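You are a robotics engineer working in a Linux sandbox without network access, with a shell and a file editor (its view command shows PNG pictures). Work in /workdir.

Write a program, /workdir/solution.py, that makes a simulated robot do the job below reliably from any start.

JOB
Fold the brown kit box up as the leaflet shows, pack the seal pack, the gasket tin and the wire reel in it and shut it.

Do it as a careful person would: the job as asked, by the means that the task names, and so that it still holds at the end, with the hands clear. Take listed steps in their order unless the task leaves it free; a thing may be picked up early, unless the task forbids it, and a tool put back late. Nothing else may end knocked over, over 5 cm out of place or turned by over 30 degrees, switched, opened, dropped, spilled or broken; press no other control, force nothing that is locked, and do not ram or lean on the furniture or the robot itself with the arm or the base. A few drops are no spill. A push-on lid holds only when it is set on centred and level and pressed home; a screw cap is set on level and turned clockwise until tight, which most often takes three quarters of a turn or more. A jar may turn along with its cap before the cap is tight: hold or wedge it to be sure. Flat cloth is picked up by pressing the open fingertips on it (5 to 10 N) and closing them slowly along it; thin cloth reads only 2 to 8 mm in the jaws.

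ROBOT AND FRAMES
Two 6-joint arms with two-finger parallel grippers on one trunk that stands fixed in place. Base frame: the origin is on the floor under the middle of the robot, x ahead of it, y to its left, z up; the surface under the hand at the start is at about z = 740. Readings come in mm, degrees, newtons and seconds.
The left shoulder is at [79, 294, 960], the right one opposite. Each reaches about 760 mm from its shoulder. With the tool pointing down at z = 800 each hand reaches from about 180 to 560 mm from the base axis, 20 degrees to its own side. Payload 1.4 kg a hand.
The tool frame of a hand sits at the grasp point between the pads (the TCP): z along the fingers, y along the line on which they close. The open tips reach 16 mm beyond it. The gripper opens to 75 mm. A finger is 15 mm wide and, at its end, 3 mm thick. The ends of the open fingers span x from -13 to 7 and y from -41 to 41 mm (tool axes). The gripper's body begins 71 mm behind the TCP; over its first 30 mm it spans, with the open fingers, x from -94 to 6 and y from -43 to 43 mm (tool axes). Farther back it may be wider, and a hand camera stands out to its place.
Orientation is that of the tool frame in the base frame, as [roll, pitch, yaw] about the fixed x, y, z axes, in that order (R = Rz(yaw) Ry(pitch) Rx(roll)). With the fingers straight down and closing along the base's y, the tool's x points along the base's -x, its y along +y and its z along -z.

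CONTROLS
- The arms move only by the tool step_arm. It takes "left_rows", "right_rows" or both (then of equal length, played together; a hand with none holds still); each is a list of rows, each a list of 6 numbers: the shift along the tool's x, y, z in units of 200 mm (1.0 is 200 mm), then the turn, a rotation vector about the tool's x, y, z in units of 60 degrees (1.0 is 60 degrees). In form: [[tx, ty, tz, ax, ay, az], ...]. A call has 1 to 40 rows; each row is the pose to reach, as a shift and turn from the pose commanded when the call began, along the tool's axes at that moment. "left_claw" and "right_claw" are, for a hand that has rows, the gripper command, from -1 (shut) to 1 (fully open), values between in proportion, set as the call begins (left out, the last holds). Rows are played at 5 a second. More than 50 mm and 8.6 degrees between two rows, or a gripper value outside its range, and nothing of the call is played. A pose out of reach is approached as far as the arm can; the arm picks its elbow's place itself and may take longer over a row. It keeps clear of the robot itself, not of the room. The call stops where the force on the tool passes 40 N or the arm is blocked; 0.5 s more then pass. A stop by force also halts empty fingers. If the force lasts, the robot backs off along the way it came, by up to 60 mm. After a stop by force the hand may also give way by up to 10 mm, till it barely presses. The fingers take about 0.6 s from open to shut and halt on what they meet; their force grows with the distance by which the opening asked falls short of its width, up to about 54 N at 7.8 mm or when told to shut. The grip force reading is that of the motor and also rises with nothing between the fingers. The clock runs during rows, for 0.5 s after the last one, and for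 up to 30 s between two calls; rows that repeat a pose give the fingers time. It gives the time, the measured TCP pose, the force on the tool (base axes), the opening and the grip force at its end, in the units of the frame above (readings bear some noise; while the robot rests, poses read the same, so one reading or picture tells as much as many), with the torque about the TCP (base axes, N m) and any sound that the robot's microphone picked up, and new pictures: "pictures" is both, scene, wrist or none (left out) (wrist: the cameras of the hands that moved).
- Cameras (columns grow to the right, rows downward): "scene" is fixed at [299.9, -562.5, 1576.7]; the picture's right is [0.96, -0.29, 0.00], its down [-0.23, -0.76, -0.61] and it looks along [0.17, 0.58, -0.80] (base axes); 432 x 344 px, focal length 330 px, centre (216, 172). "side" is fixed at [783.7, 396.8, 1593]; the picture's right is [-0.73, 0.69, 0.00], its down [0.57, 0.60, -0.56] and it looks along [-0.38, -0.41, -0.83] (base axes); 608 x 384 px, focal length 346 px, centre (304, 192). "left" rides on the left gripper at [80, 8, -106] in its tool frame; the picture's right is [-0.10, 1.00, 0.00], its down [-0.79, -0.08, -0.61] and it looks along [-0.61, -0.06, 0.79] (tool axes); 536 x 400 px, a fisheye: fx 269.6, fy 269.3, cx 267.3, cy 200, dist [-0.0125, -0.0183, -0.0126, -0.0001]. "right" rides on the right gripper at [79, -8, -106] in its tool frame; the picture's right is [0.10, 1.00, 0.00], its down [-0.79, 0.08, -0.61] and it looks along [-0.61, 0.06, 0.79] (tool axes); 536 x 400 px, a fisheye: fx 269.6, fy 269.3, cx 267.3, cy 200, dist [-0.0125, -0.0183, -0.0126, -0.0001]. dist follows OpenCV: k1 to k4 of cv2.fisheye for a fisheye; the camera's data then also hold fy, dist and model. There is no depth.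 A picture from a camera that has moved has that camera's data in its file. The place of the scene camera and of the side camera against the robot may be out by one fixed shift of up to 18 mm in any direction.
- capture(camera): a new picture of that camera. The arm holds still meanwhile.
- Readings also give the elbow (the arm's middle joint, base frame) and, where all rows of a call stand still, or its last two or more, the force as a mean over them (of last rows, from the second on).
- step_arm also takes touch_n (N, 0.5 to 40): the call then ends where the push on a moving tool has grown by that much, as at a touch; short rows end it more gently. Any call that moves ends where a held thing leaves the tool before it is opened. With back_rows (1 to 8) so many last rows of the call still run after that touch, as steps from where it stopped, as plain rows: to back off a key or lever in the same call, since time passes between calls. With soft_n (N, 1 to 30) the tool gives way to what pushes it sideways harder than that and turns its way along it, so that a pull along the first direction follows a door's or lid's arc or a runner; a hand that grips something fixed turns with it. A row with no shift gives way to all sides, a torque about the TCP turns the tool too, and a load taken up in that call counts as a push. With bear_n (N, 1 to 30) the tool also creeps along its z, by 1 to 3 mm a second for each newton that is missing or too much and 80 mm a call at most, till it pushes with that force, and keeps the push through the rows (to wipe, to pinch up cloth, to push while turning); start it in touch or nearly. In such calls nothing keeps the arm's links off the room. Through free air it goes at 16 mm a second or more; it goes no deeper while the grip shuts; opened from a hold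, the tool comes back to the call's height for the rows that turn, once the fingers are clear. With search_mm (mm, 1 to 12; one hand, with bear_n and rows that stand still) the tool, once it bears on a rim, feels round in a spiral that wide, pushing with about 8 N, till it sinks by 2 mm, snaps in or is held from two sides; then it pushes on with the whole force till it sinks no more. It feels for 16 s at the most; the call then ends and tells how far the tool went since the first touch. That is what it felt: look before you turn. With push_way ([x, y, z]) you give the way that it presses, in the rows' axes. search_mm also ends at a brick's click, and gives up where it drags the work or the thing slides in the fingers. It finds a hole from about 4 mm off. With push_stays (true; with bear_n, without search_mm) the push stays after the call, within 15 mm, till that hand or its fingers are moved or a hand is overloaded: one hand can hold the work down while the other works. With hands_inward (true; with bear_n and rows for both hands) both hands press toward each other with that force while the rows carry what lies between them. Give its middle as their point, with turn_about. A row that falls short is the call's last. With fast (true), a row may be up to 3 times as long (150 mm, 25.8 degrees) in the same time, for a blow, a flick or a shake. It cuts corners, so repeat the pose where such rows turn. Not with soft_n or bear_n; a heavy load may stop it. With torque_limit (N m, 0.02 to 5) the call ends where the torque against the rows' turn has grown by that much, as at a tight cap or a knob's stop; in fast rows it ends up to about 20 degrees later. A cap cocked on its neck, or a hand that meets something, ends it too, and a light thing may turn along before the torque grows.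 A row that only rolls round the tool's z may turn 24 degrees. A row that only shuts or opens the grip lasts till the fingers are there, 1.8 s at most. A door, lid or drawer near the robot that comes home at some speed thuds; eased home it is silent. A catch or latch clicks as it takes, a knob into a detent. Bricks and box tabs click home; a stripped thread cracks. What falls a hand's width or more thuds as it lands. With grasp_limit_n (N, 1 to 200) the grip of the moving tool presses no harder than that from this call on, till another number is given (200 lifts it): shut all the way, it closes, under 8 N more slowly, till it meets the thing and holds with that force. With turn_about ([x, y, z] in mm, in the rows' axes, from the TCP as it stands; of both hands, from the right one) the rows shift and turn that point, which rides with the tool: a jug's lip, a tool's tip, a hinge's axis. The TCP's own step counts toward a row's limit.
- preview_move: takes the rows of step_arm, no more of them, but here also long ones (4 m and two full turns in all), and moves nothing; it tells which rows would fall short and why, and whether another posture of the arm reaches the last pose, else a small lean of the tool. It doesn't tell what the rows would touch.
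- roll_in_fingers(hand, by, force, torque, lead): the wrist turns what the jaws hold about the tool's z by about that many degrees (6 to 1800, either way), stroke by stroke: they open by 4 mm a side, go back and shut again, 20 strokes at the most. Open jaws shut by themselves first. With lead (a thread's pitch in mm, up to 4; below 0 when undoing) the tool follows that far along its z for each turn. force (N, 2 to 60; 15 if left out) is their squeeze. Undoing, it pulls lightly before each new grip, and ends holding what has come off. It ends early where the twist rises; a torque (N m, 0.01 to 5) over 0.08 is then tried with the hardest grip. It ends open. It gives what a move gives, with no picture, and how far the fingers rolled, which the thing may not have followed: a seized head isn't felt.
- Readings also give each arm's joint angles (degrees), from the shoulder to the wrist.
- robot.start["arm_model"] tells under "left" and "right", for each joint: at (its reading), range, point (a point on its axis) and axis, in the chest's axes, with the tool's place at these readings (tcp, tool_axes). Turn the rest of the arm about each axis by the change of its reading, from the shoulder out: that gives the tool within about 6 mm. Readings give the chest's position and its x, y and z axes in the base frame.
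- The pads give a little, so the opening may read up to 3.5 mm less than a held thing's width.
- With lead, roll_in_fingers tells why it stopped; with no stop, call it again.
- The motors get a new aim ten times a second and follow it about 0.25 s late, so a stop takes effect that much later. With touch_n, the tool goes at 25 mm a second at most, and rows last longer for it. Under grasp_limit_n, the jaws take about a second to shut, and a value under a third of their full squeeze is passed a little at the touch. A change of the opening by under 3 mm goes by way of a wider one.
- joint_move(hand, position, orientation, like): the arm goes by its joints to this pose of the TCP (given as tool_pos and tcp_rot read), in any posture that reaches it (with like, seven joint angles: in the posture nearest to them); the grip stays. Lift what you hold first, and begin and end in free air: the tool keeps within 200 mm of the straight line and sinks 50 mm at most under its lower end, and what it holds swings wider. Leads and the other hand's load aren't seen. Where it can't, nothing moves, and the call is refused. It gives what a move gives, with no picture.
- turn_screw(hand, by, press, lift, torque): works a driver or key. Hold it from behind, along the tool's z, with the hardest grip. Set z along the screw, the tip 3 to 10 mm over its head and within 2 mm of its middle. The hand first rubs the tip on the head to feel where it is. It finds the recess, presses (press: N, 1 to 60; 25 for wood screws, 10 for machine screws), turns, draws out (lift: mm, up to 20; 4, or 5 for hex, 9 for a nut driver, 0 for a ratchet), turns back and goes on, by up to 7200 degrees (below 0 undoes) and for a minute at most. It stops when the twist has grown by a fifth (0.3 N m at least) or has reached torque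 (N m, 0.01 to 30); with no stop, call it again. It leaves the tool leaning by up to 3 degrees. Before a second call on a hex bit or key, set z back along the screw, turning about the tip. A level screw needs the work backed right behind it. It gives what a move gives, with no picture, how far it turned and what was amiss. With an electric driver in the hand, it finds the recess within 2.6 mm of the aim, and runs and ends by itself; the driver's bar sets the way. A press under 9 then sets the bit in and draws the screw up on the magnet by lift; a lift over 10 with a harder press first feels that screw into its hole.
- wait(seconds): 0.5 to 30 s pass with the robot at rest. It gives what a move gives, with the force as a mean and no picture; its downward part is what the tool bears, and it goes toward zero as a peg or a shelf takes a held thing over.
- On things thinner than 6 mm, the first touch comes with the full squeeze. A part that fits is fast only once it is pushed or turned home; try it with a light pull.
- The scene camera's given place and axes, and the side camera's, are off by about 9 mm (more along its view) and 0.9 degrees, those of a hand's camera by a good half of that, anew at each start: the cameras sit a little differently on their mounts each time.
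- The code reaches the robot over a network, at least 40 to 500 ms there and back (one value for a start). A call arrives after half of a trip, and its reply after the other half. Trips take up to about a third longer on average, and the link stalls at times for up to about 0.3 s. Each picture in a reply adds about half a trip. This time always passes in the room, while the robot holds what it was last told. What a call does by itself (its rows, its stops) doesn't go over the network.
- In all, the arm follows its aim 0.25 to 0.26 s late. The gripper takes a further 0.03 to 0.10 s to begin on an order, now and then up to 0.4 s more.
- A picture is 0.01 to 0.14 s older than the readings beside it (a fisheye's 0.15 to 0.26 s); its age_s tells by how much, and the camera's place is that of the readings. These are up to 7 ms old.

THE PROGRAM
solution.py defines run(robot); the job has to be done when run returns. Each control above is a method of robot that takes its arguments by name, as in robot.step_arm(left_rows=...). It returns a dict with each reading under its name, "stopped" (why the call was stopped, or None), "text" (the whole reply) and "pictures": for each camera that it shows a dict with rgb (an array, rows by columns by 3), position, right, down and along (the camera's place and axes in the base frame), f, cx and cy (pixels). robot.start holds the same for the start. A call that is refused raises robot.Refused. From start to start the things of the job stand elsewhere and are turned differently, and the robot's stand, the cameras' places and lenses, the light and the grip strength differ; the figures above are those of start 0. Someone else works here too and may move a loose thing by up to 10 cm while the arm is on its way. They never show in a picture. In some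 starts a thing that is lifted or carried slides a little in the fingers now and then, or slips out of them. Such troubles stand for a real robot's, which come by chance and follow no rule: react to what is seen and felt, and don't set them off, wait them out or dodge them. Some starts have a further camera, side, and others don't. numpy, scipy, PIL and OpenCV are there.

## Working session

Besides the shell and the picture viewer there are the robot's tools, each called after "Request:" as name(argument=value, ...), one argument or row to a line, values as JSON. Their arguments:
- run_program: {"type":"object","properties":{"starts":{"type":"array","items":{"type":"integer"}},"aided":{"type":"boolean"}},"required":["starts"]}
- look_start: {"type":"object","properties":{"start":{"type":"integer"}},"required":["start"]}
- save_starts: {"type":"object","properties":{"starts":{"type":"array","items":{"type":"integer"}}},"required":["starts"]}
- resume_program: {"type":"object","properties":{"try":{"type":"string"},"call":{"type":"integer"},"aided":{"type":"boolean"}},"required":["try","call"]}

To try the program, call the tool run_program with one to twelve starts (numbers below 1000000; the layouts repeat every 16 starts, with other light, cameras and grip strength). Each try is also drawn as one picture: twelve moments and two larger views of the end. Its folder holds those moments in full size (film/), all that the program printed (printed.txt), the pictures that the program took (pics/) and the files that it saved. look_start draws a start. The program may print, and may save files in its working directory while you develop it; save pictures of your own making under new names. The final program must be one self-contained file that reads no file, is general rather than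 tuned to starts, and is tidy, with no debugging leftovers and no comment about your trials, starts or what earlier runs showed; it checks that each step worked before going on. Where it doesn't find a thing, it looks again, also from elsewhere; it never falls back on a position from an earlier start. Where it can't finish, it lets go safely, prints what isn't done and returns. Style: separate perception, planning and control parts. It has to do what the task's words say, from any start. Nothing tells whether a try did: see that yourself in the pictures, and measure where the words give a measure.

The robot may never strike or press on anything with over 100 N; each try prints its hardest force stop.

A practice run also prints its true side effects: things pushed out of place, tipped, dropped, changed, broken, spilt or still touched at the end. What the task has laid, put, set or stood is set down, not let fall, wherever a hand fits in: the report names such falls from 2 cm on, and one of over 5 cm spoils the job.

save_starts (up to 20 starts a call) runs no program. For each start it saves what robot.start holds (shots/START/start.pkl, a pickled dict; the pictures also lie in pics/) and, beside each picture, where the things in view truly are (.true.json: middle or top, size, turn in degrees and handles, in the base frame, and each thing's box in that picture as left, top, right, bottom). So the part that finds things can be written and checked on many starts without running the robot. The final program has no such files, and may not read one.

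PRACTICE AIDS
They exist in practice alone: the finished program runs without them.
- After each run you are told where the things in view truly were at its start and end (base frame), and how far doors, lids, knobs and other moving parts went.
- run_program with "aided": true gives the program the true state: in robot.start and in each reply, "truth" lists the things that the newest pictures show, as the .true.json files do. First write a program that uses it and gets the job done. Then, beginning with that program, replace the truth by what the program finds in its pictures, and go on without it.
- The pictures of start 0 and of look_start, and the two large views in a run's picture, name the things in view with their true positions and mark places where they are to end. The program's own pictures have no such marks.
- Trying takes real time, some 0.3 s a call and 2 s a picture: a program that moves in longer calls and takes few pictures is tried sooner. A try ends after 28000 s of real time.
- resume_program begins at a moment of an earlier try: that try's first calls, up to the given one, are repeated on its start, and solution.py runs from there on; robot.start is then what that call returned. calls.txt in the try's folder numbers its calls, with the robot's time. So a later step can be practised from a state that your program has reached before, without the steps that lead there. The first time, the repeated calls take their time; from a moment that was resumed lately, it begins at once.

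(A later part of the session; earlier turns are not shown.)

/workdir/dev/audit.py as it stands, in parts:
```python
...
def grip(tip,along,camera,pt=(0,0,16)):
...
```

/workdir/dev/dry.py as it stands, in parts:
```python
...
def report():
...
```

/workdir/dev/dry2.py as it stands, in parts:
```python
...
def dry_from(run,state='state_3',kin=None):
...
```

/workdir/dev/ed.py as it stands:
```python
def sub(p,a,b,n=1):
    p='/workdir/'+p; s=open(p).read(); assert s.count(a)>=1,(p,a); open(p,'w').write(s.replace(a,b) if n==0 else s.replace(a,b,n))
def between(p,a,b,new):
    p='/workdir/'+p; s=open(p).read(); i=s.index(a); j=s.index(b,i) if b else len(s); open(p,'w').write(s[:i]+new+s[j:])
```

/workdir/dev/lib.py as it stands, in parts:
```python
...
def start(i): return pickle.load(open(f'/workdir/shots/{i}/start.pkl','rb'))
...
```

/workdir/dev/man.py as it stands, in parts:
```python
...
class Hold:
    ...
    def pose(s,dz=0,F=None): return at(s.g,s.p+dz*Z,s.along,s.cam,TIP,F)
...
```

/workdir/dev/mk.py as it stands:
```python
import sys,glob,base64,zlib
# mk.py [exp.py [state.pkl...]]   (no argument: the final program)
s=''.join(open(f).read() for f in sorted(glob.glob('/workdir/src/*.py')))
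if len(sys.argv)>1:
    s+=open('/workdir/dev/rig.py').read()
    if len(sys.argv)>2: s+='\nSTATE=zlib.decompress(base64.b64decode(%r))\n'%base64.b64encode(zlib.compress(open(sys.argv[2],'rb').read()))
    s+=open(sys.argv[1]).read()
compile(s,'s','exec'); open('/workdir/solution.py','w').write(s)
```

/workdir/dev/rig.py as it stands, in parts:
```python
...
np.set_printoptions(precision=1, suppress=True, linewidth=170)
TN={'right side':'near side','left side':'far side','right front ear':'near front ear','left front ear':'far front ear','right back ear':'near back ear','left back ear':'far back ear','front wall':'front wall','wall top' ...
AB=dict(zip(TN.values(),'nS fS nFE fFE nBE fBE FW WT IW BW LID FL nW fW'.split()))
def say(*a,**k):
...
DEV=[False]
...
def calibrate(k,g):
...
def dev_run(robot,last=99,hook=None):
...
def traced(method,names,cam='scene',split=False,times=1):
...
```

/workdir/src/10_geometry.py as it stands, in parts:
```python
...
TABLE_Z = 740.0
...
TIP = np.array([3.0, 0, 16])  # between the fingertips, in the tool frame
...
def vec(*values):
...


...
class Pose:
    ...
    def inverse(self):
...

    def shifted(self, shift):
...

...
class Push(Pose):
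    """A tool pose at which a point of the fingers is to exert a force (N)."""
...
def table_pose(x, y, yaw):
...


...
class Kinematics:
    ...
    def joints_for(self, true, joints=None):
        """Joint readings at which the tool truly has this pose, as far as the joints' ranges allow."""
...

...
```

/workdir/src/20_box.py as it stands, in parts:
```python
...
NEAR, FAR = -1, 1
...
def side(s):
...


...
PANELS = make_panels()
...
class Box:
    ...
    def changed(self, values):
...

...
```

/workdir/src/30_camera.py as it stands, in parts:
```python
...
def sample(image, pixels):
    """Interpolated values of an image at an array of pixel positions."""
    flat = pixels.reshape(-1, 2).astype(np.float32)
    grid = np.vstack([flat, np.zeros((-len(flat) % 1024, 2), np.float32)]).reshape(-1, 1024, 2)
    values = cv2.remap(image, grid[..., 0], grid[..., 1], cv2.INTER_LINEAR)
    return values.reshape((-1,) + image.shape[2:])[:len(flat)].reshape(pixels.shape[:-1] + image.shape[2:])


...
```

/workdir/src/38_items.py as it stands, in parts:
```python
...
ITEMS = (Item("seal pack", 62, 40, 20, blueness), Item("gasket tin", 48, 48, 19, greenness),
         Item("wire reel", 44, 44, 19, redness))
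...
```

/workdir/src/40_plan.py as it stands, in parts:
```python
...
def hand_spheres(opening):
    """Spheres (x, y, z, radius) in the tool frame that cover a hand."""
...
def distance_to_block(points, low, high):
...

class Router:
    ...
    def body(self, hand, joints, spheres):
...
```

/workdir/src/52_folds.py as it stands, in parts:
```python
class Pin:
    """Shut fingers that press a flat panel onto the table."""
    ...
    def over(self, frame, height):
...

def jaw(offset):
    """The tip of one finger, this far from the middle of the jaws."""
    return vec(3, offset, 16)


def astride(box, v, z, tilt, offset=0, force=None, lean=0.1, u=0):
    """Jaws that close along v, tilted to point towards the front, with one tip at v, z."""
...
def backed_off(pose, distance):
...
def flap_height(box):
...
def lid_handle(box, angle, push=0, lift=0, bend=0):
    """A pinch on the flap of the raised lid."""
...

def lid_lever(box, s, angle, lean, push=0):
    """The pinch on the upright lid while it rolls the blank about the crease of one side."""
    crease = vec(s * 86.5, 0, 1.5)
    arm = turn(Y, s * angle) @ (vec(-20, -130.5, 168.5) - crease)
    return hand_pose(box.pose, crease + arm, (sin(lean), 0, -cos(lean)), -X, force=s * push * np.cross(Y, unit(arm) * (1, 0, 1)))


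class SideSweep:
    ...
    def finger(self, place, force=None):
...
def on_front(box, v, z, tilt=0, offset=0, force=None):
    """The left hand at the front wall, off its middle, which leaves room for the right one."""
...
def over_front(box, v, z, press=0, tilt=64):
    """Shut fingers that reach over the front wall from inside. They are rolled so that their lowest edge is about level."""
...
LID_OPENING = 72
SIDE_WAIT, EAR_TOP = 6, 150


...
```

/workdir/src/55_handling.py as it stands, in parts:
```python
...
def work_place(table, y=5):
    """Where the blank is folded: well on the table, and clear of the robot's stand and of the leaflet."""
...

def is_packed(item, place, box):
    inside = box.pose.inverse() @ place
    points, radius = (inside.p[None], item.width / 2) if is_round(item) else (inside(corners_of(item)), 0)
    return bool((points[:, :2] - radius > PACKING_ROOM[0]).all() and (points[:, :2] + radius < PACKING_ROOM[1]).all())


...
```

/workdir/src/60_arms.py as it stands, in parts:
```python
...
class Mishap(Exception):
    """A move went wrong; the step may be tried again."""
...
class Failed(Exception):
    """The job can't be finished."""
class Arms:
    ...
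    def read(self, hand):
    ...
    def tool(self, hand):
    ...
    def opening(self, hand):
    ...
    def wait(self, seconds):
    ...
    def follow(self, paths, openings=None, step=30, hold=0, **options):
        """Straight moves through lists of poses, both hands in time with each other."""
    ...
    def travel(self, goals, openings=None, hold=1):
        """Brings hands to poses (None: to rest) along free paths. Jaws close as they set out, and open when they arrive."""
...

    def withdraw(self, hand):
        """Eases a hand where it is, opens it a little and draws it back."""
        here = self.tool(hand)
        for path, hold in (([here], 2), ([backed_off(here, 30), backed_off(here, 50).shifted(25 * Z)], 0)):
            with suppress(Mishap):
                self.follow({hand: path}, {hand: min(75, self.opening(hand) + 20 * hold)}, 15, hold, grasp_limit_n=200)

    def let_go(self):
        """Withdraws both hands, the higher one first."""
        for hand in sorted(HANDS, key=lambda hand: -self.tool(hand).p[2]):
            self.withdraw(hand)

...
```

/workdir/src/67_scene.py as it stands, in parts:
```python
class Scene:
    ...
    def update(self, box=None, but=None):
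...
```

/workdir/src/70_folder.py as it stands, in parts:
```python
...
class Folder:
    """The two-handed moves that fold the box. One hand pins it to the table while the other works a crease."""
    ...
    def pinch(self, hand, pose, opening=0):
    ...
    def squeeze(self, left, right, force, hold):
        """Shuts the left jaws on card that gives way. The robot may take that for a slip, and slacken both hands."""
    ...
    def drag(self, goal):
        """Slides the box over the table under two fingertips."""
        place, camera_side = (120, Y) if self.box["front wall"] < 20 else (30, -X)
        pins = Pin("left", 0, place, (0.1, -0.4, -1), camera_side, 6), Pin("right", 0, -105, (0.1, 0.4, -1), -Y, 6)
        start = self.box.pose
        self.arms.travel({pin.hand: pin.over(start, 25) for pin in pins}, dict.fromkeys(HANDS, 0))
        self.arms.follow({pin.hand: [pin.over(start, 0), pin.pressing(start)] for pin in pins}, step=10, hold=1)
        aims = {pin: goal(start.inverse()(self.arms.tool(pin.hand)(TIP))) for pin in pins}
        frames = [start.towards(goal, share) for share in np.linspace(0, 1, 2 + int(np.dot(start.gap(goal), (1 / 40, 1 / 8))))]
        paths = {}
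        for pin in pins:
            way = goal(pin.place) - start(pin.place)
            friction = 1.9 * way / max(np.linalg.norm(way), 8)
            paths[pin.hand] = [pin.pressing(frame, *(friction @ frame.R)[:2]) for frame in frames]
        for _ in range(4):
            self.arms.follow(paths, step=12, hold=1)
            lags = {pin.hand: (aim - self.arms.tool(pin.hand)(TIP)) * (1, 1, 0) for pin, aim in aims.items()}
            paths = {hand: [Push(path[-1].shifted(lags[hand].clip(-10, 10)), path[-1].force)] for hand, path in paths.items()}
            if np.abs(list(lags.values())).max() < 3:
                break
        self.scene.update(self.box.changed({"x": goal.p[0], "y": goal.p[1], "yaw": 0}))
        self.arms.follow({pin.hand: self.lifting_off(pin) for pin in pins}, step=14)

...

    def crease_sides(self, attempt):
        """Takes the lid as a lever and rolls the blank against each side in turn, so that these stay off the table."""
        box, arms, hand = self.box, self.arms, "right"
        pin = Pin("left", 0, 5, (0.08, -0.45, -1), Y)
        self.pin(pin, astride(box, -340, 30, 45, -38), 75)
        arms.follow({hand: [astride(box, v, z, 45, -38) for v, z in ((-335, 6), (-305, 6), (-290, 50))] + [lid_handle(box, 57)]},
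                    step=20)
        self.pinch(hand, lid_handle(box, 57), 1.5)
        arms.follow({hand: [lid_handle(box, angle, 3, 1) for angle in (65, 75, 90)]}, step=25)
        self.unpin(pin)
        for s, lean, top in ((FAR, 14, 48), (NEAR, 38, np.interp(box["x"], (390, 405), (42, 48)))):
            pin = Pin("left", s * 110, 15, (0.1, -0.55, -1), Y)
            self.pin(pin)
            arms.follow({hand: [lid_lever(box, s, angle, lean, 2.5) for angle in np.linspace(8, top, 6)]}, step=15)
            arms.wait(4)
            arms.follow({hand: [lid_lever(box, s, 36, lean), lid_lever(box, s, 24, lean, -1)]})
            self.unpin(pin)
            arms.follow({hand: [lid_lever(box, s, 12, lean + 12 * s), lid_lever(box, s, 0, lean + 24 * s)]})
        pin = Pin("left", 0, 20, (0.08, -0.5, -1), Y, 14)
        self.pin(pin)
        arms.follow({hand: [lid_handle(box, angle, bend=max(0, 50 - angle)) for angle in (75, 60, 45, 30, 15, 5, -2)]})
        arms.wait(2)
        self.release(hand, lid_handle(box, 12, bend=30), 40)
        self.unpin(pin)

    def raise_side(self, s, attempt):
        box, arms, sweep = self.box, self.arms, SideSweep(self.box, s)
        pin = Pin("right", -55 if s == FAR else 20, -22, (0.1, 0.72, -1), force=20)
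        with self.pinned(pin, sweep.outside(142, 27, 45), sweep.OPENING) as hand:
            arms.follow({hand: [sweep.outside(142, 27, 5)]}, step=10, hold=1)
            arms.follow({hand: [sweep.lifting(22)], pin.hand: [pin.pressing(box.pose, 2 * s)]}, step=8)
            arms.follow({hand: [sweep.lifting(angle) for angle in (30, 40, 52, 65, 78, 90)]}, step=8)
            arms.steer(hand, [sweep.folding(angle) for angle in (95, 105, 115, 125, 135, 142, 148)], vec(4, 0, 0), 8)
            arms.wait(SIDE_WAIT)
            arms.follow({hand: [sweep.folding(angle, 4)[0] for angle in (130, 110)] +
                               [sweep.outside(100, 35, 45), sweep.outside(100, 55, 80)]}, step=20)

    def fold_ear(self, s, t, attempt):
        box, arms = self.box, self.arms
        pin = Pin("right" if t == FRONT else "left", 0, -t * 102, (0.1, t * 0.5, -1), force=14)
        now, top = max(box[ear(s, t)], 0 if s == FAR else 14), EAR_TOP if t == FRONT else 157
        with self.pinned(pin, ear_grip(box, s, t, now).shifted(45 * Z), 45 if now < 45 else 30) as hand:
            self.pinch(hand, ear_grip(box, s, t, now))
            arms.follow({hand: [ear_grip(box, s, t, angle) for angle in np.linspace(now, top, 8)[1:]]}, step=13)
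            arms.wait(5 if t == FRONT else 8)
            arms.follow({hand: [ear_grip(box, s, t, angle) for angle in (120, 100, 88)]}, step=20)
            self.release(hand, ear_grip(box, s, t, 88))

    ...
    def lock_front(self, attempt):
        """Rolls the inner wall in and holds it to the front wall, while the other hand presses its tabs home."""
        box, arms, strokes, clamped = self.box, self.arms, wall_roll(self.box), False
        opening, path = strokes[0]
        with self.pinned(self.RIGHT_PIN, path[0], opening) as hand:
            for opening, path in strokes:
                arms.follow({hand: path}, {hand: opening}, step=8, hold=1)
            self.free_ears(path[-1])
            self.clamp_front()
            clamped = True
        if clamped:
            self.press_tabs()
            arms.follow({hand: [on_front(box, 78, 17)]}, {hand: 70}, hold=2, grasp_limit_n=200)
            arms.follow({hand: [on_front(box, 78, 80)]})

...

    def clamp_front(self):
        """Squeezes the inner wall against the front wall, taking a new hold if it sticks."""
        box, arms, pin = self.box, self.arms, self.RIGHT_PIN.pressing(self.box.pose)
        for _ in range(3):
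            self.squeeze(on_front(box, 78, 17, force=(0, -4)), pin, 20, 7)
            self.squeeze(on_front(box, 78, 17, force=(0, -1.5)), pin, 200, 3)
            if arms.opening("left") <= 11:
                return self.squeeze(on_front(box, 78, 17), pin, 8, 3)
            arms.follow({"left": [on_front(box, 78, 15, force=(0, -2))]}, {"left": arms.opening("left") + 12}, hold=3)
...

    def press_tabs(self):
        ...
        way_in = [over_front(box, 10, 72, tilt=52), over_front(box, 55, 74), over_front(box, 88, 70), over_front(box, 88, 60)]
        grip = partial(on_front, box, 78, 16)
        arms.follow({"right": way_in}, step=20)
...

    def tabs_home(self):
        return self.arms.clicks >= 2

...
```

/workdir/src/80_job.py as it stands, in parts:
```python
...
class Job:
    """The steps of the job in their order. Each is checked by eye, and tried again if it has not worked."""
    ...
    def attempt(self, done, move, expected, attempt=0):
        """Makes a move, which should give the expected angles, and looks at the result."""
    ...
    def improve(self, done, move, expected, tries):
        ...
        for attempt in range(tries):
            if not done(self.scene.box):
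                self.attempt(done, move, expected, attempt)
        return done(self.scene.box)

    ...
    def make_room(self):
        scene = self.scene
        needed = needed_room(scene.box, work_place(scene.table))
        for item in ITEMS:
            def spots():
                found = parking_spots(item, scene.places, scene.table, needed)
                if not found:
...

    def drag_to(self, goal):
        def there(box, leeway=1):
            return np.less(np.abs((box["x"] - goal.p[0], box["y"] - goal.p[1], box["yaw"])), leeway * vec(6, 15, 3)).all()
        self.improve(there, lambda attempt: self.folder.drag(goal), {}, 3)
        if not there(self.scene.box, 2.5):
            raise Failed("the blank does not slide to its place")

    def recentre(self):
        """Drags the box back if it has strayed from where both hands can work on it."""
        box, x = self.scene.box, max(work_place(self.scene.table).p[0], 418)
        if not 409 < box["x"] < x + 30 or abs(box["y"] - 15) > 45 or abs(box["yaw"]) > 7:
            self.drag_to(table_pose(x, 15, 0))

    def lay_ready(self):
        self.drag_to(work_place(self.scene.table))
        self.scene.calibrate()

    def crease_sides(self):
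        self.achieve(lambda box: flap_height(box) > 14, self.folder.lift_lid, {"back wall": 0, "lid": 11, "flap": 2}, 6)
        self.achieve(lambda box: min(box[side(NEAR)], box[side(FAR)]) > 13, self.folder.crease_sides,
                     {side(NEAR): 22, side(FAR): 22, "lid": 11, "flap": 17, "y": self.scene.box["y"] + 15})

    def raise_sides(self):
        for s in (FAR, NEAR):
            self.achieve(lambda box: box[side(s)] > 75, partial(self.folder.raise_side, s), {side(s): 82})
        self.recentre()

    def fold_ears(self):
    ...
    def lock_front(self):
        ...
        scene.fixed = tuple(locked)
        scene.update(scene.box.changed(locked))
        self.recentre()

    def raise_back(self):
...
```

```bash
cd /workdir; cp -r src old/src_070; cat > /tmp/ed1.py <<'E'
exec(open('/workdir/dev/ed.py').read())
sub('src/52_folds.py','SIDE_WAIT, EAR_TOP = 6, 150\n','')
F='src/70_folder.py'
sub(F,'arms.wait(SIDE_WAIT)','arms.wait(30)')
sub(F,'EAR_TOP if t','150 if t')
sub('src/30_camera.py','np.zeros((-len(flat) % 1024, 2), np.float32)','np.zeros((1024 - len(flat) % 1024, 2), np.float32)')
between('src/60_arms.py','    def withdraw(','    def let_go(','''    def withdraw(self, hand):
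        """Eases a hand where it is, frees what it holds and draws it back."""
        here, width = self.tool(hand), self.opening(hand)
        for path, wider, hold in (([here], 40, 2), ([backed_off(here, 30), backed_off(here, 50).shifted(25 * Z)], 75, 0)):
            with suppress(Mishap):
                self.follow({hand: path}, {hand: min(75, width + wider) if width > 1 else 0}, 15, hold, grasp_limit_n=200)

''')
between(F,'        place, camera_side = (120, Y)','        self.arms.travel({pin.hand: pin.over(start, 25) for','''        pins, start = drag_pins(self.box), self.box.pose
''')
sub('src/52_folds.py','def jaw(offset):','''def drag_pins(box):
    """Two pins, far apart on the front wall and the back wall while these lie flat, and else on the base."""
    front, front_camera = (120, Y) if box["front wall"] < 4 else (35, -X)
    back, back_camera = (-105, -Y) if box["back wall"] < 4 and box["lid"] < 25 else (-40, -X)
    return Pin("left", 0, front, (0.1, -0.4, -1), front_camera, 6), Pin("right", 0, back, (0.1, 0.4, -1), back_camera, 6)


def jaw(offset):''')
sub('src/52_folds.py','def lid_lever(','''def way_to_handle(box):
    """A path on which the open jaws get round the flap. A lid that is still low is scooped up by the lower finger."""
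    if box["lid"] > 25:
        entry = lid_handle(box, box["lid"], bend=box["flap"])
        return [backed_off(entry, 55), entry, lid_handle(box, max(57, box["lid"]))]
    low = np.clip(flap_height(box) - 14, 6, 16)
    return [astride(box, v, z, 45, -38) for v, z in ((-340, 30), (-335, low), (-305, low), (-290, 50))] + [lid_handle(box, 57)]


def is_creased(box, s):
    return box[side(s)] > 13


def lid_lever(''')
between(F,'''        pin = Pin("left", 0, 5, (0.08, -0.45, -1), Y)''','''        arms.follow({hand: [lid_handle(box, angle, 3, 1)''','''        pin, way = Pin("left", 0, 5, (0.08, -0.45, -1), Y), way_to_handle(box)
        self.pin(pin, way[0], 75)
        arms.follow({hand: way[1:]}, step=20)
        self.pinch(hand, way[-1], 1.5)
''')
sub(F,'''            pin = Pin("left", s * 110, 15''','''            if is_creased(box, s):
                continue
            pin = Pin("left", s * 110, 15''')
sub(F,'''arms.follow({hand: [on_front(box, 78, 17)]}, {hand: 70}, hold=2, grasp_limit_n=200)''','''arms.follow({hand: [on_front(box, 78, 17)], "right": []}, {hand: 70}, hold=2, grasp_limit_n=200)''')
between(F,'''        for _ in range(4):
            here = self.arms.tool("left")''','    def clamp_front','''        for rounds_left in range(7, -1, -1):
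            here = self.arms.tool("left")
            if here(TIP)[2] < TABLE_Z + 35:
                return
            if not rounds_left:
                raise Mishap("an ear holds the inner wall up")
            self.arms.follow({"left": [Push(here.shifted(7 * Z), -2.5 * Z), Push(here.shifted(-4 * Z), -5 * Z)] * 4}, step=6)
            self.arms.follow({"left": [goal]}, step=8, hold=2)

''')
between(F,'''        grip = partial(on_front, box, 78, 16)''','''    def tabs_home''','''        grip = partial(on_front, box, 78, 19)
        arms.follow({"right": way_in}, step=20)
        for press, slide in ((8, 5), (12, 10), (14, 15)) + ((7, 0), (12, 10), (14, 17), (14, 26)) * 3:
            if self.tabs_home():
                break
            pressing = over_front(box, 88, 57, press)
            if slide > 20:
                self.squeeze(grip(force=(0, -slide)), pressing, 22, 5)
            elif slide:
                arms.follow({"right": [pressing], "left": [grip(force=(0, -slide))]}, step=10, hold=3)
            else:
                arms.follow({"right": way_in[-1:], "left": [grip()]}, step=10, hold=1)
                arms.follow({"left": [grip()]}, {"left": 14}, hold=3, grasp_limit_n=200)
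                arms.follow({"right": [pressing]}, step=10, hold=1)
                self.squeeze(grip(), pressing, 14, 8)
        arms.follow({"right": way_in[::-1], "left": [grip()]}, step=20)

''')
J='src/80_job.py'
sub(J,'''            if not done(self.scene.box):
                self.attempt(''','''            if not done(self.scene.box):
                self.recentre()
                self.attempt(''')
between(J,'    def drag_to(','    def crease_sides(','''    def drag_to(self, goal):
        """Drags the box until it is seen at its goal, and tells whether it has at least come near."""
        def there(box, leeway=1):
            return np.less(np.abs((box["x"] - goal.p[0], box["y"] - goal.p[1], box["yaw"])), leeway * vec(6, 15, 3)).all()
        for _ in range(3):
            if not there(self.scene.box):
                self.attempt(there, lambda attempt: self.folder.drag(goal), {})
        return there(self.scene.box, 2.5)

    def recentre(self):
        """Drags the box back if it has strayed from where both hands can work on it, as long as it is open and empty."""
        box, x = self.scene.box, work_place(self.scene.table).p[0]
        if box["back wall"] + box["lid"] > 70 or any(is_inside(place, box) for place in self.scene.places.values()):
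            return
        nearest = x - 22 if x > 420 else x - 12
        if min(box[side(NEAR)], box[side(FAR)]) > 60:
            x, nearest = max(x, 418), max(x - 50, 407)
        if not nearest < box["x"] < x + 30 or abs(box["y"] - 15) > 45 or abs(box["yaw"]) > 8:
            self.drag_to(table_pose(x, 15, 0))

    def lay_ready(self):
        if not self.drag_to(work_place(self.scene.table)):
            raise Failed("the blank does not slide to its place")
        self.scene.calibrate()

''')
sub(J,'lambda box: min(box[side(NEAR)], box[side(FAR)]) > 13','lambda box: is_creased(box, NEAR) and is_creased(box, FAR)')
sub(J,''' {side(s): 82})
        self.recentre()
''',''' {side(s): 82})
''')
sub(J,'''        scene.update(scene.box.changed(locked))
        self.recentre()
''','''        scene.update(scene.box.changed(locked))
''')
sub(J,'''        scene = self.scene
        for item in ITEMS:
            def spots():
                yaws''','''        scene = self.scene
        self.recentre()
        for item in ITEMS:
            def spots():
                yaws''')
sub('src/55_handling.py','def is_packed(','''def is_inside(place, box):
    return bool((np.abs(box.pose.inverse()(place.p)[:2]) < (85, 78)).all())


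def is_packed(''')
E
python3 /tmp/ed1.py; python3 - <<'E'
import glob,re
for f in sorted(glob.glob('/workdir/runs/06[48]_*/dev.txt')+glob.glob('/workdir/runs/070_*/dev.txt')):
    out=[];
    for l in open(f):
        if l.startswith('== '): out.append('|'+l.split()[1]+':')
        m=re.search(r' at (-?\d+),(-?\d+),(-?[\d.]+)',l)
        if m: out.append(f'{m[1]},{m[2]},{float(m[3]):.0f}')
    s=' '.join(out); print(f.split('/')[3], s[s.find('|3'):])
E
```

```text
064_start1 |3: 455,4,1 449,24,1 |4: 448,22,1 448,23,1 448,23,1 |5: 447,23,1 447,26,-0 445,23,-2 445,21,0 |6: 444,21,1 444,20,1 |7: 450,21,1 460,20,2 |8: 456,22,1 |9: 456,21,1 456,22,1 457,21,2 |10: 457,22,2 |11: 457,23,2 |12: 456,31,0 |end:
064_start13 |3: 418,13,-3 418,14,-2 414,32,-3 |4: 414,32,-3 414,33,-3 |5: 410,35,1 408,38,-2 408,36,-2 407,34,-0 |6: 406,35,-1 406,33,-0 |7: 412,33,-0 |8: 410,35,-0 |9: 410,34,0 407,35,-1 407,35,-2 406,36,-2 |10: 406,36,-2 |11: 406,37,-2 |12: 405,49,-4 |end:
064_start14 |3: 429,8,1 433,25,-1 |4: 434,25,-1 434,25,-0 |5: 432,28,4 433,34,-0 432,32,-1 434,30,-0 |6: 435,31,-1 435,30,-1 |7: 442,31,0 453,33,1 |8: 450,35,1 |9: 455,34,4 455,30,2 453,27,2 452,27,1 |10: 453,27,1 |11: 453,28,1 |12: 453,40,2 |end:
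064_start15 |3: 377,15,-3 377,15,-2 372,29,-3 |4: 371,30,-3 371,31,-3 413,17,-1 |5: 413,19,0 414,21,-1 411,19,-3 410,16,-1 |6: 409,17,-0 409,16,-1 |7: 418,17,0 |8: 414,17,0 |9: 415,17,-0 411,16,-3 411,16,-4 410,15,-4 |10: 410,16,-4 |11: 411,17,-4 |12: 411,25,-5 |end:
064_start4 |3: 419,14,0 419,14,0 425,29,-2 |4: 423,28,-2 421,26,-1 |5: 415,27,3 411,28,-3 410,26,-4 410,23,-3 |6: 410,23,-3 410,23,-4 |7: 414,22,-3 |8: 417,24,-2 |9: 418,23,-2 417,27,-0 416,26,-0 416,25,-0 |end:
064_start6 |3: 425,11,3 425,11,3 420,28,2 |4: 419,28,2 418,29,2 |5: 417,29,3 417,33,2 414,31,1 412,28,4 |6: 411,28,5 412,27,4 |7: 419,29,5 |8: 416,30,5 |9: 418,32,7 416,32,6 413,32,5 411,32,4 |10: 411,32,5 |11: 412,33,5 |12: 411,47,4 |end:
064_start7 |3: 429,6,2 429,6,2 431,22,0 |4: 430,22,1 430,22,1 |5: 430,22,1 431,24,-1 431,22,-1 432,21,-0 |6: 431,22,-0 431,20,-0 |7: 438,20,0 |8: 436,21,0 |9: 436,20,-0 435,20,-1 435,20,-1 435,20,-1 |10: 435,20,-1 |11: 435,21,-1 |12: 435,27,-2 |end:
064_start9 |3: 426,6,-2 425,6,-2 426,22,-4 |4: 425,22,-3 424,22,-3 |5: 422,23,-2 421,26,-5 422,24,-5 420,22,-4 |6: 420,23,-4 420,21,-4 |7: 426,22,-4 |8: 424,23,-4 |9: 425,22,-3 425,21,-4 425,21,-4 |10: 424,21,-4 |11: 425,22,-4 |12: 423,30,-5 |end:
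068_start16 |3: 453,16,-2 453,35,-3 |4: 453,35,-3 452,36,-3 |5: 451,36,-2 451,39,-4 449,37,-5 449,35,-2 |6: 448,35,-2 449,34,-2 |7: 458,35,-2 |8: 455,35,-2 |9: 455,36,-2 455,35,-2 455,36,-2 |10: 455,36,-2 |11: 455,38,-2 |12: 456,46,-4 |end:
068_start18 |3: 419,3,-3 411,2,-3 414,16,-5 |4: 414,15,-5 414,15,-4 |5: 413,15,-4 413,17,-6 413,16,-6 415,12,-4 |6: 414,13,-4 414,12,-4 |7: 421,11,-3 433,12,-0 438,13,-0 |8: 436,14,-0 |9: 438,14,2 438,14,1 437,13,0 437,13,0 |10: 437,13,0 |11: 442,16,2 |12: 439,23,2 |end:
068_start19 |3: 428,-4,-2 428,15,-2 |4: 427,15,-2 426,15,-2 |5: 426,15,-2 426,19,-4 425,17,-4 425,14,-2 |6: 424,14,-2 424,14,-2 |7: 430,13,-2 |8: 429,16,-2 |9: 430,15,-1 430,16,-1 429,16,-1 |10: 429,16,-1 |11: 431,18,-1 |12: 430,28,-2 |end:
068_start21 |3: 459,6,-1 459,6,-1 457,21,-2 |4: 457,20,-2 457,21,-2 |5: 457,21,-1 458,23,-3 458,21,-4 458,19,-2 |6: 458,19,-2 458,19,-2 |7: 466,19,-2 |8: 464,20,-2 |9: 469,19,1 471,16,-1 469,12,-2 468,12,-3 |10: 470,12,-2 |11: 471,13,-2 |12: 471,19,-3 |end:
068_start24 |3: 423,0,1 422,0,1 418,16,-1 |4: 418,16,-0 417,17,-0 |5: 417,16,-0 417,19,-3 416,17,-3 415,14,-1 |6: 415,14,-1 415,13,-1 |7: 414,25,1 393,57,7 395,58,6 396,58,6 |8: 394,59,6 |9: 394,58,6 394,58,6 393,58,6 |10: 394,59,6 |11: 393,60,6 |12: 386,154,6 396,128,10 408,102,13 425,74,18 |end:
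068_start26 |3: 463,10,2 463,10,2 459,32,2 |4: 458,32,2 458,32,2 |5: 459,33,2 461,36,0 456,32,-2 454,30,0 |6: 453,30,0 453,29,0 |7: 461,29,1 |8: 458,30,1 |9: 459,30,2 457,30,1 455,29,-1 455,29,-1 |10: 455,30,-1 |11: 456,31,-1 |12: 456,39,-3 |end:
068_start27 |3: 389,7,2 387,23,1 |4: 386,23,1 386,23,1 412,16,-0 |5: 412,17,-0 412,19,-1 412,17,-1 412,17,-1 |6: 411,17,-1 412,16,-1 |7: 421,16,-0 |8: 420,17,-0 |9: 420,15,-1 420,16,-1 420,16,-1 |10: 420,17,-1 |11: 420,17,-1 |12: 420,24,-0 |end:
068_start28 |3: 416,10,1 416,10,1 400,32,-1 |4: 399,32,-1 399,32,-1 415,17,-1 |5: 414,18,-1 414,19,-2 414,18,-2 414,16,-1 |6: 412,17,-1 412,15,-1 |7: 412,4,2 420,-28,2 425,-74,0 435,-75,1 441,-75,0 |end:
068_start4 |3: 422,13,-0 421,13,-0 425,30,-2 |4: 424,30,-2 420,29,-1 |5: 419,30,-1 417,31,-3 415,29,-4 415,28,-4 |6: 415,29,-3 413,27,-3 |7: 417,26,-3 |8: 417,27,-3 |9: 417,25,-4 418,26,-4 417,26,-4 |10: 417,26,-4 |11: 417,28,-4 |12: 418,37,-5 |end:
070_start17 |3: 458,5,2 451,26,2 |4: 451,26,2 450,27,2 |5: 450,27,2 449,29,1 447,26,-0 447,26,-0 |6: 446,26,0 447,24,0 |7: 447,28,-1 447,27,-1 |end:
070_start18 |3: 419,4,-3 422,18,-4 |4: 421,17,-4 421,17,-4 |5: 421,17,-4 420,19,-6 420,17,-6 421,14,-4 |6: 421,15,-4 422,14,-4 |7: 420,15,-4 |8: 418,16,-4 |9: 418,15,-5 419,15,-5 418,15,-5 419,14,-5 |10: 418,15,-5 |11: 419,17,-4 |12: 419,28,-4 |end:
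070_start22 |3: 424,8,3 423,26,2 |4: 423,26,2 422,27,2 422,27,2 |5: 420,28,5 421,34,1 421,32,1 419,30,2 |6: 419,31,3 418,31,3 418,30,2 |7: 418,35,2 420,37,1 421,39,0 |end:
070_start23 |3: 429,5,2 429,5,2 430,23,0 |4: 429,23,0 429,23,0 |5: 430,23,0 429,25,-1 429,24,-1 429,23,-1 |6: 428,24,-0 428,23,-0 |7: 429,26,-1 |8: 427,26,-1 |9: 427,26,-1 427,26,-2 427,26,-2 |10: 426,26,-2 |11: 427,27,-2 |12: 426,30,-2 |end:
070_start24 |3: 422,1,1 350,30,5 350,16,5 |end:
070_start25 |3: 426,6,-3 417,5,-3 417,21,-4 |4: 416,20,-4 416,21,-4 |5: 416,21,-4 415,22,-5 415,21,-5 416,18,-3 |6: 416,18,-3 416,18,-3 |7: 417,21,-4 |8: 416,22,-4 |9: 417,22,-4 417,22,-4 417,22,-4 |10: 417,22,-4 |11: 417,23,-4 |12: 417,31,-4 |end:
070_start28 |3: 420,14,1 419,14,2 417,31,0 |4: 416,31,0 417,31,0 |5: 417,32,0 417,33,-0 417,32,-0 417,31,-0 |6: 416,32,-0 416,31,-0 |7: 418,31,-1 |8: 415,32,-1 |9: 415,32,-1 414,33,-2 414,32,-2 |10: 414,33,-2 |11: 414,34,-2 |12: 413,36,-4 |end:
070_start29 |3: 417,10,-1 413,27,-2 |4: 412,27,-2 412,27,-2 |5: 412,27,-2 412,28,-3 412,27,-4 412,24,-0 |6: 411,25,0 411,24,0 |7: 410,29,-1 411,35,-2 412,37,-3 |8: 409,38,-3 |9: 410,37,-4 410,38,-4 409,38,-4 |10: 409,39,-4 |11: 410,39,-4 |12: 408,45,-6 |end:
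070_start32 |3: 480,18,-3 480,18,-2 480,38,-3 |4: 479,38,-3 480,38,-3 |5: 479,41,-2 480,43,-3 475,38,-5 474,38,-5 |6: 473,38,-5 473,37,-5 |7: 474,39,-5 |8: 471,39,-5 |9: 471,38,-6 470,39,-6 469,40,-6 469,39,-7 |10: 469,40,-6 |11: 469,41,-6 |12: 471,52,-8 |end:
070_start35 |3: 425,4,-0 423,23,-1 |4: 423,22,-1 423,23,-1 |5: 422,23,-0 423,23,-2 422,22,-2 423,20,-1 |6: 422,20,-1 422,20,-1 |7: 422,21,-1 |8: 420,22,-1 |9: 421,21,-1 421,20,-1 421,20,-1 |10: 421,21,-1 |11: 421,22,-1 |12: 421,30,-2 |end:
070_start37 |3: 458,6,-1 457,22,-2 |4: 457,21,-2 457,22,-2 |5: 456,23,-1 455,25,-2 454,23,-2 454,21,-2 |6: 453,21,-2 454,20,-2 |7: 454,21,-2 453,25,-3 455,28,-4 455,28,-4 |end:
070_start42 |3: 462,14,2 458,33,1 |4: 458,33,1 458,33,1 |5: 456,35,3 457,37,1 454,34,-0 454,33,0 |6: 454,34,0 452,32,0 |7: 452,32,0 |end:
```

```bash
cd /workdir; cat > /tmp/ed2.py <<'E'
exec(open('/workdir/dev/ed.py').read())
J='src/80_job.py'
between(J,'        nearest = x - 22 if','            self.drag_to(table_pose(x, 15, 0))','''        x, nearest = (max(x, 418), 403) if min(box[side(NEAR)], box[side(FAR)]) > 60 else (x, min(x - 8, 368))
        if not max(x - 30, nearest) < box["x"] < x + 30 or abs(box["y"] - 15) > 45 or abs(box["yaw"]) > 9:
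''')
E
python3 /tmp/ed2.py; cat /tmp/t2.py; cat dev/dry.py; time python3 /tmp/t2.py | tail -40
```

```text
exec(open('/workdir/dev/dry2.py').read())
_pin=Folder.pin
def pin(s,p,*a,**k):
    _pin(s,p,*a,**k); A=s.arms; c,r=A.router.body(p.hand,A.q[p.hand],hand_spheres(0)); keep=c[:,2]-r>740+14
    d=[(round((distance_to_block(f(c[keep]),lo,hi)-r[keep]).min()),n) for (f,lo,hi),n in zip(A.router.blocks,PANELS)]
    if min(d)[0]<8: print('pin',p.hand,p.place,min(d),[x.function for x in _i.stack(0)][1:5])
Folder.pin=pin
for run in ('068_start4','068_start24','068_start27'):
    print(run); job=dry_from(run); dry_all(job)
    job=dry_from(run,'state_7'); job.scene.update(job.scene.box.changed({'wall top':54,'inner wall':12})); print(' retry'); dry_all(job,(7,))
    job=dry_from(run,'state_8'); print(' drag'); job.folder.drag(table_pose(430,15,0)); report()
exec(open('/workdir/dev/lib.py').read())
import inspect as _i
class DryRobot:
    def __init__(s,i): s.start=start(i)
STAT={}
def note(**k):
    f=[x.function for x in _i.stack(0) if x.filename.endswith(('70_folder.py','75_packer.py','67_scene.py')) and x.function not in('pin','pinned','pinch','release','unpin','__enter__')]
    d=STAT.setdefault((f[-1] if f else '?')+TAG[0],{})
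    ln=[x.lineno for x in _i.stack(0) if f and x.function==f[-1]]
    for n,v in k.items(): d[n]=min(d.get(n,(1e9,)),(v,ln[0] if ln else 0,str(KK[0])))
TAG=['']; KK=[0]
class DryArms(Arms):
    def __init__(s,r):
        Arms.__init__(s,r); s.q={h:Arms.joints(s,h) for h in HANDS}; s.qc=dict(s.q); s.w={h:75 for h in HANDS}; s.t=0
    def joints(s,h): return s.q[h]
    def opening(s,h): return s.w[h]
    def wait(s,t): s.t+=t
    def check(s,**more):
        b={h:s.router.body(h,s.q[h],hand_spheres(s.w[h])) for h in HANDS}; c={h:s.router.body(h,s.qc[h],hand_spheres(s.w[h])) for h in HANDS}
        big={h:(b[h][0][b[h][1]>12],b[h][1][b[h][1]>12]) for h in HANDS}
        lf=s.router.blocks[-1]
        note(apart=min(s.router.apart(b['left'],b['right']),s.router.apart(c['left'],c['right'])),stand=min((distance_to_block(x[0],*Router.STAND)-x[1]).min() for x in b.values()),
             table=min((x[0][:,2]-740-x[1]).min() for x in big.values()),leaf=min((distance_to_block(lf[0](x[0]),*lf[1:])-x[1]).min() for x in b.values()),**more); return b
    def follow(s,paths,openings=None,step=30,hold=0,**o):
        for h,w in (openings or {}).items(): s.w[h]=max(w,2.6) if 'grasp_limit_n' not in o else max(w,40)
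        for k in range(max(len(p) for p in paths.values())):
            KK[0]=k
            for h,p in paths.items():
                if k<len(p):
                    K=s.kinematics[h]; q=K.joints_for(p[k],s.q[h]); j=np.abs(q-s.q[h]).max(); s.q[h]=q; s.qc[h]=q+K.strain(q,p[k]); T=K.true_pose(q)
                    note(mm=-np.linalg.norm(T(TIP)-p[k](TIP)),deg=-T.gap(p[k])[1],twist=-abs(to_rotvec(T.R.T@p[k].R)[2]),jump=-j)
            s.check()
    def travel(s,goals,openings=None,hold=1):
        KK[0]='goal'; want=goals; goals={h:s.router.rest(h) if p is None else s.kinematics[h].joints_for(p) for h,p in goals.items()}
        sp={h:np.vstack([hand_spheres(max(s.w[h],(openings or {}).get(h,0))),s.loads[h]]) for h in HANDS}; plan=s.router.plan(s.q,goals,sp); s.w.update(openings or {})
        for h,p in want.items():
            if p: T=s.kinematics[h].true_pose(goals[h]); note(mm=-np.linalg.norm(T(TIP)-p(TIP)),deg=-T.gap(p)[1])
        for k in range(len(plan['left'])):
            KK[0]=f't{k}/{len(plan["left"])}'; s.q={h:plan[h][k] for h in HANDS}; s.qc=dict(s.q); b=s.check(); note(trav=min(s.router.room(b[h]) for h in goals))
class T0:
    edge=(190,0); foot=(700,0); near_limit=Table.near_limit; far_limit=Table.far_limit; clutter=Region(np.zeros(Region.GRID.shape[:2])); not_bare=Region(Region.GRID[...,0]<220)
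def dry_job(i,x,y,yaw=0,foot=(700,0),**ang):
    job=Job.__new__(Job); job.arms=A=DryArms(DryRobot(i)); job.scene=S=Scene(A); job.folder=Folder(A,S); job.packer=Packer(A,S)
    S.table=T0(); S.table.foot=foot; S.update(Box(dict(x=x,y=y,yaw=yaw,**ang))); STAT.clear()
    def ins(expected=None,done=None):
        S.update(S.box.changed(expected or {})); TAG[0]=''; A.travel(box_views(S.box)[0],dict.fromkeys(HANDS,75))
    S.inspect=ins; return job
def report():
    for k,d in STAT.items():
        lim=dict(apart=30,stand=10,table=4,leaf=8,mm=-2,deg=-6,twist=-4,jump=-45,trav=3); bad={n:f'{v[0]:.0f}@{v[1]}:{v[2]}' for n,v in d.items() if v[0]<lim[n]}
        if bad: print('  ',k,bad)
   shut {'trav': '-2@268:t15/17'}
 retry
   lock_front {'apart': '30@177:2', 'jump': '-48@177:0'}
 drag
068_start24
pin right [ 20. -22.   3.] (5, 'far side') ['pinned', '__enter__', 'raise_side', 'attempt']
pin left [ 0. 30.  3.] (3, 'inner wall') ['pinned', '__enter__', 'raise_back', 'attempt']
pin left [ 0. 30.  3.] (3, 'inner wall') ['pinned', '__enter__', 'fold_wing', 'attempt']
pin left [ 0. 30.  3.] (3, 'inner wall') ['pinned', '__enter__', 'fold_wing', 'attempt']
pin left [ 0. 30.  3.] (3, 'inner wall') ['pinned', '__enter__', 'fold_wing', 'attempt']
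pin left [ 0. 30.  3.] (3, 'inner wall') ['pinned', '__enter__', 'fold_flap', 'attempt']
  MISHAP ('the flap does not go in',) ['tuck_flap:321', 'shut:276', 'attempt:24', 'improve:34']
   ? {'trav': '-5@0:t0/13'}
   crease_sides {'deg': '-12@110:5'}
   raise_side {'apart': '26@129:0'}
   raise_front {'apart': '23@161:0'}
   lock_front {'apart': '30@177:2'}
   raise_back {'deg': '-8@232:5'}
   fold_wing {'deg': '-26@245:goal', 'stand': '7@246:0', 'twist': '-16@246:0'}
   shut {'trav': '-3@268:t16/18'}
 retry
   lock_front {'apart': '30@177:2', 'jump': '-45@177:0'}
 drag
068_start27
pin right [ 20. -22.   3.] (5, 'far side') ['pinned', '__enter__', 'raise_side', 'attempt']
pin left [ 0. 30.  3.] (3, 'inner wall') ['pinned', '__enter__', 'raise_back', 'attempt']
pin left [ 0. 30.  3.] (3, 'inner wall') ['pinned', '__enter__', 'fold_wing', 'attempt']
pin left [ 0. 30.  3.] (3, 'inner wall') ['pinned', '__enter__', 'fold_wing', 'attempt']
pin left [ 0. 30.  3.] (3, 'inner wall') ['pinned', '__enter__', 'fold_wing', 'attempt']
pin left [ 0. 30.  3.] (3, 'inner wall') ['pinned', '__enter__', 'fold_flap', 'attempt']
  MISHAP ('the flap does not go in',) ['tuck_flap:321', 'shut:276', 'attempt:24', 'improve:34']
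   ? {'apart': '29@0:t3/12', 'trav': '-5@0:t0/13'}
   raise_side {'apart': '26@129:0', 'stand': '3@126:0'}
   raise_front {'apart': '23@161:0'}
   lock_front {'apart': '30@177:2'}
   fold_wing {'deg': '-27@245:goal', 'leaf': '1@246:0', 'twist': '-17@246:0'}
   shut {'leaf': '-1@271:1', 'trav': '-3@268:t16/18'}
 retry
   lock_front {'apart': '30@177:2', 'jump': '-45@177:0'}
 drag
real	0m44.397s
user	0m44.435s
sys	0m0.116s
```

```bash
cd /workdir; cat > /tmp/t3.py <<'E'
exec(open('/workdir/dev/dry2.py').read())
for run in ('068_start4','068_start27'):
    for st in ('state_4','state_6','state_7','state_9','state_11'):
        job=dry_from(run,st); b=job.scene.box; print(run,st,[round(b[n]) for n in ('front wall','back wall','lid')]); A=job.arms
        for p in drag_pins(b):
            q=A.kinematics[p.hand].joints_for(p.over(b.pose,0)); c,r=A.router.body(p.hand,q,hand_spheres(0)); keep=c[:,2]-r>740+14
            print('  ',p.hand,p.place,min((round((distance_to_block(f(c[keep]),lo,hi)-r[keep]).min()),n) for (f,lo,hi),n in zip(A.router.blocks,PANELS)))
        job.folder.drag(table_pose(430,15,0)); report()
    job=dry_from(run,'state_4'); job.scene.update(job.scene.box.changed({'lid':48,'flap':3,'near side':0})); job.folder.crease_sides(0); report()
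E
python3 /tmp/t3.py
```

```text
068_start4 state_4 [1, 1, 9]
   left [  0. 120.   3.] (13, 'front wall')
   right [   0. -105.    3.] (13, 'back wall')
068_start4 state_6 [-1, 1, 11]
   left [  0. 120.   3.] (15, 'front wall')
   right [   0. -105.    3.] (13, 'back wall')
068_start4 state_7 [53, 2, 11]
   left [ 0. 35.  3.] (-13, 'inner wall')
   right [   0. -105.    3.] (13, 'back wall')
   drag {'trav': '-1@62:t18/19'}
068_start4 state_9 [90, 28, 23]
   left [ 0. 35.  3.] (1, 'inner wall')
   right [  0. -40.   3.] (5, 'far back ear')
068_start4 state_11 [90, 4, 26]
   left [ 0. 35.  3.] (1, 'inner wall')
   right [  0. -40.   3.] (5, 'far back ear')
068_start27 state_4 [1, 1, 9]
   left [  0. 120.   3.] (13, 'front wall')
   right [   0. -105.    3.] (13, 'back wall')
068_start27 state_6 [-1, 0, 14]
   left [  0. 120.   3.] (15, 'front wall')
   right [   0. -105.    3.] (14, 'back wall')
068_start27 state_7 [53, 1, 14]
   left [ 0. 35.  3.] (-11, 'inner wall')
   right [   0. -105.    3.] (13, 'back wall')
   drag {'trav': '-1@62:t13/14'}
068_start27 state_9 [90, 27, 22]
   left [ 0. 35.  3.] (1, 'inner wall')
   right [  0. -40.   3.] (6, 'far back ear')
068_start27 state_11 [90, 5, 25]
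   left [ 0. 35.  3.] (1, 'inner wall')
   right [  0. -40.   3.] (6, 'far back ear')
```

```bash
cd /workdir; cat > /tmp/ed3.py <<'E'
exec(open('/workdir/dev/ed.py').read())
between('src/52_folds.py','    front, front_camera =','def jaw(offset)','''    front = (120, (0.1, -0.4, -1), Y) if box["front wall"] < 4 else (24, (0.08, -0.27, -1), -X)
    back = (-105, (0.1, 0.4, -1), -Y) if box["back wall"] < 4 and box["lid"] < 25 else (-42, (0.1, 0.37, -1), -X)
    return Pin("left", 0, *front, force=6), Pin("right", 0, *back, force=6)


''')
E
python3 /tmp/ed3.py; python3 /tmp/t3.py | head -22
cat > dev/e.py <<'E'
_pinch=Folder.pinch
def pinch(s,hand,pose,opening=0):
    try: _pinch(s,hand,pose,opening)
    finally: say('  pinch',hand,'w%.1f F%.0f'%(s.arms.opening(hand),s.arms.readings[hand+'_gripper_force']))
Folder.pinch=pinch
def run(robot):
    V=int(abs(robot.start['left_tool_pos'][1])*10)%4
    DEV[0]=True; say('variant',V)
    if V==0:
        rb=Job.raise_back
        def raise_back(s):
            rb(s); b=s.scene.box; say('forced drag',s.drag_to(table_pose(b['x']+12,-10,0)))
        Job.raise_back=raise_back
    if V==1:
        up=Folder.unpin; n=[0]
        def unpin(s,pin):
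            up(s,pin)
            if pin.place[0]==110 and not n[0]: n[0]=1; raise Mishap('forced')
        Folder.unpin=unpin
    traced('lock_front',['front wall','wall top','inner wall','near front ear','far front ear','near side','far side'],times=2)
    dev_run(robot)
E
python3 dev/mk.py dev/e.py
```

```text
068_start4 state_4 [1, 1, 9]
   left [  0. 120.   3.] (13, 'front wall')
   right [   0. -105.    3.] (13, 'back wall')
068_start4 state_6 [-1, 1, 11]
   left [  0. 120.   3.] (15, 'front wall')
   right [   0. -105.    3.] (13, 'back wall')
068_start4 state_7 [53, 2, 11]
   left [ 0. 24.  3.] (10, 'inner wall')
   right [   0. -105.    3.] (13, 'back wall')
068_start4 state_9 [90, 28, 23]
   left [ 0. 24.  3.] (13, 'base')
   right [  0. -42.   3.] (6, 'far back ear')
068_start4 state_11 [90, 4, 26]
   left [ 0. 24.  3.] (13, 'base')
   right [  0. -42.   3.] (5, 'far back ear')
068_start27 state_4 [1, 1, 9]
   left [  0. 120.   3.] (13, 'front wall')
   right [   0. -105.    3.] (13, 'back wall')
068_start27 state_6 [-1, 0, 14]
   left [  0. 120.   3.] (15, 'front wall')
   right [   0. -105.    3.] (14, 'back wall')
068_start27 state_7 [53, 1, 14]
```

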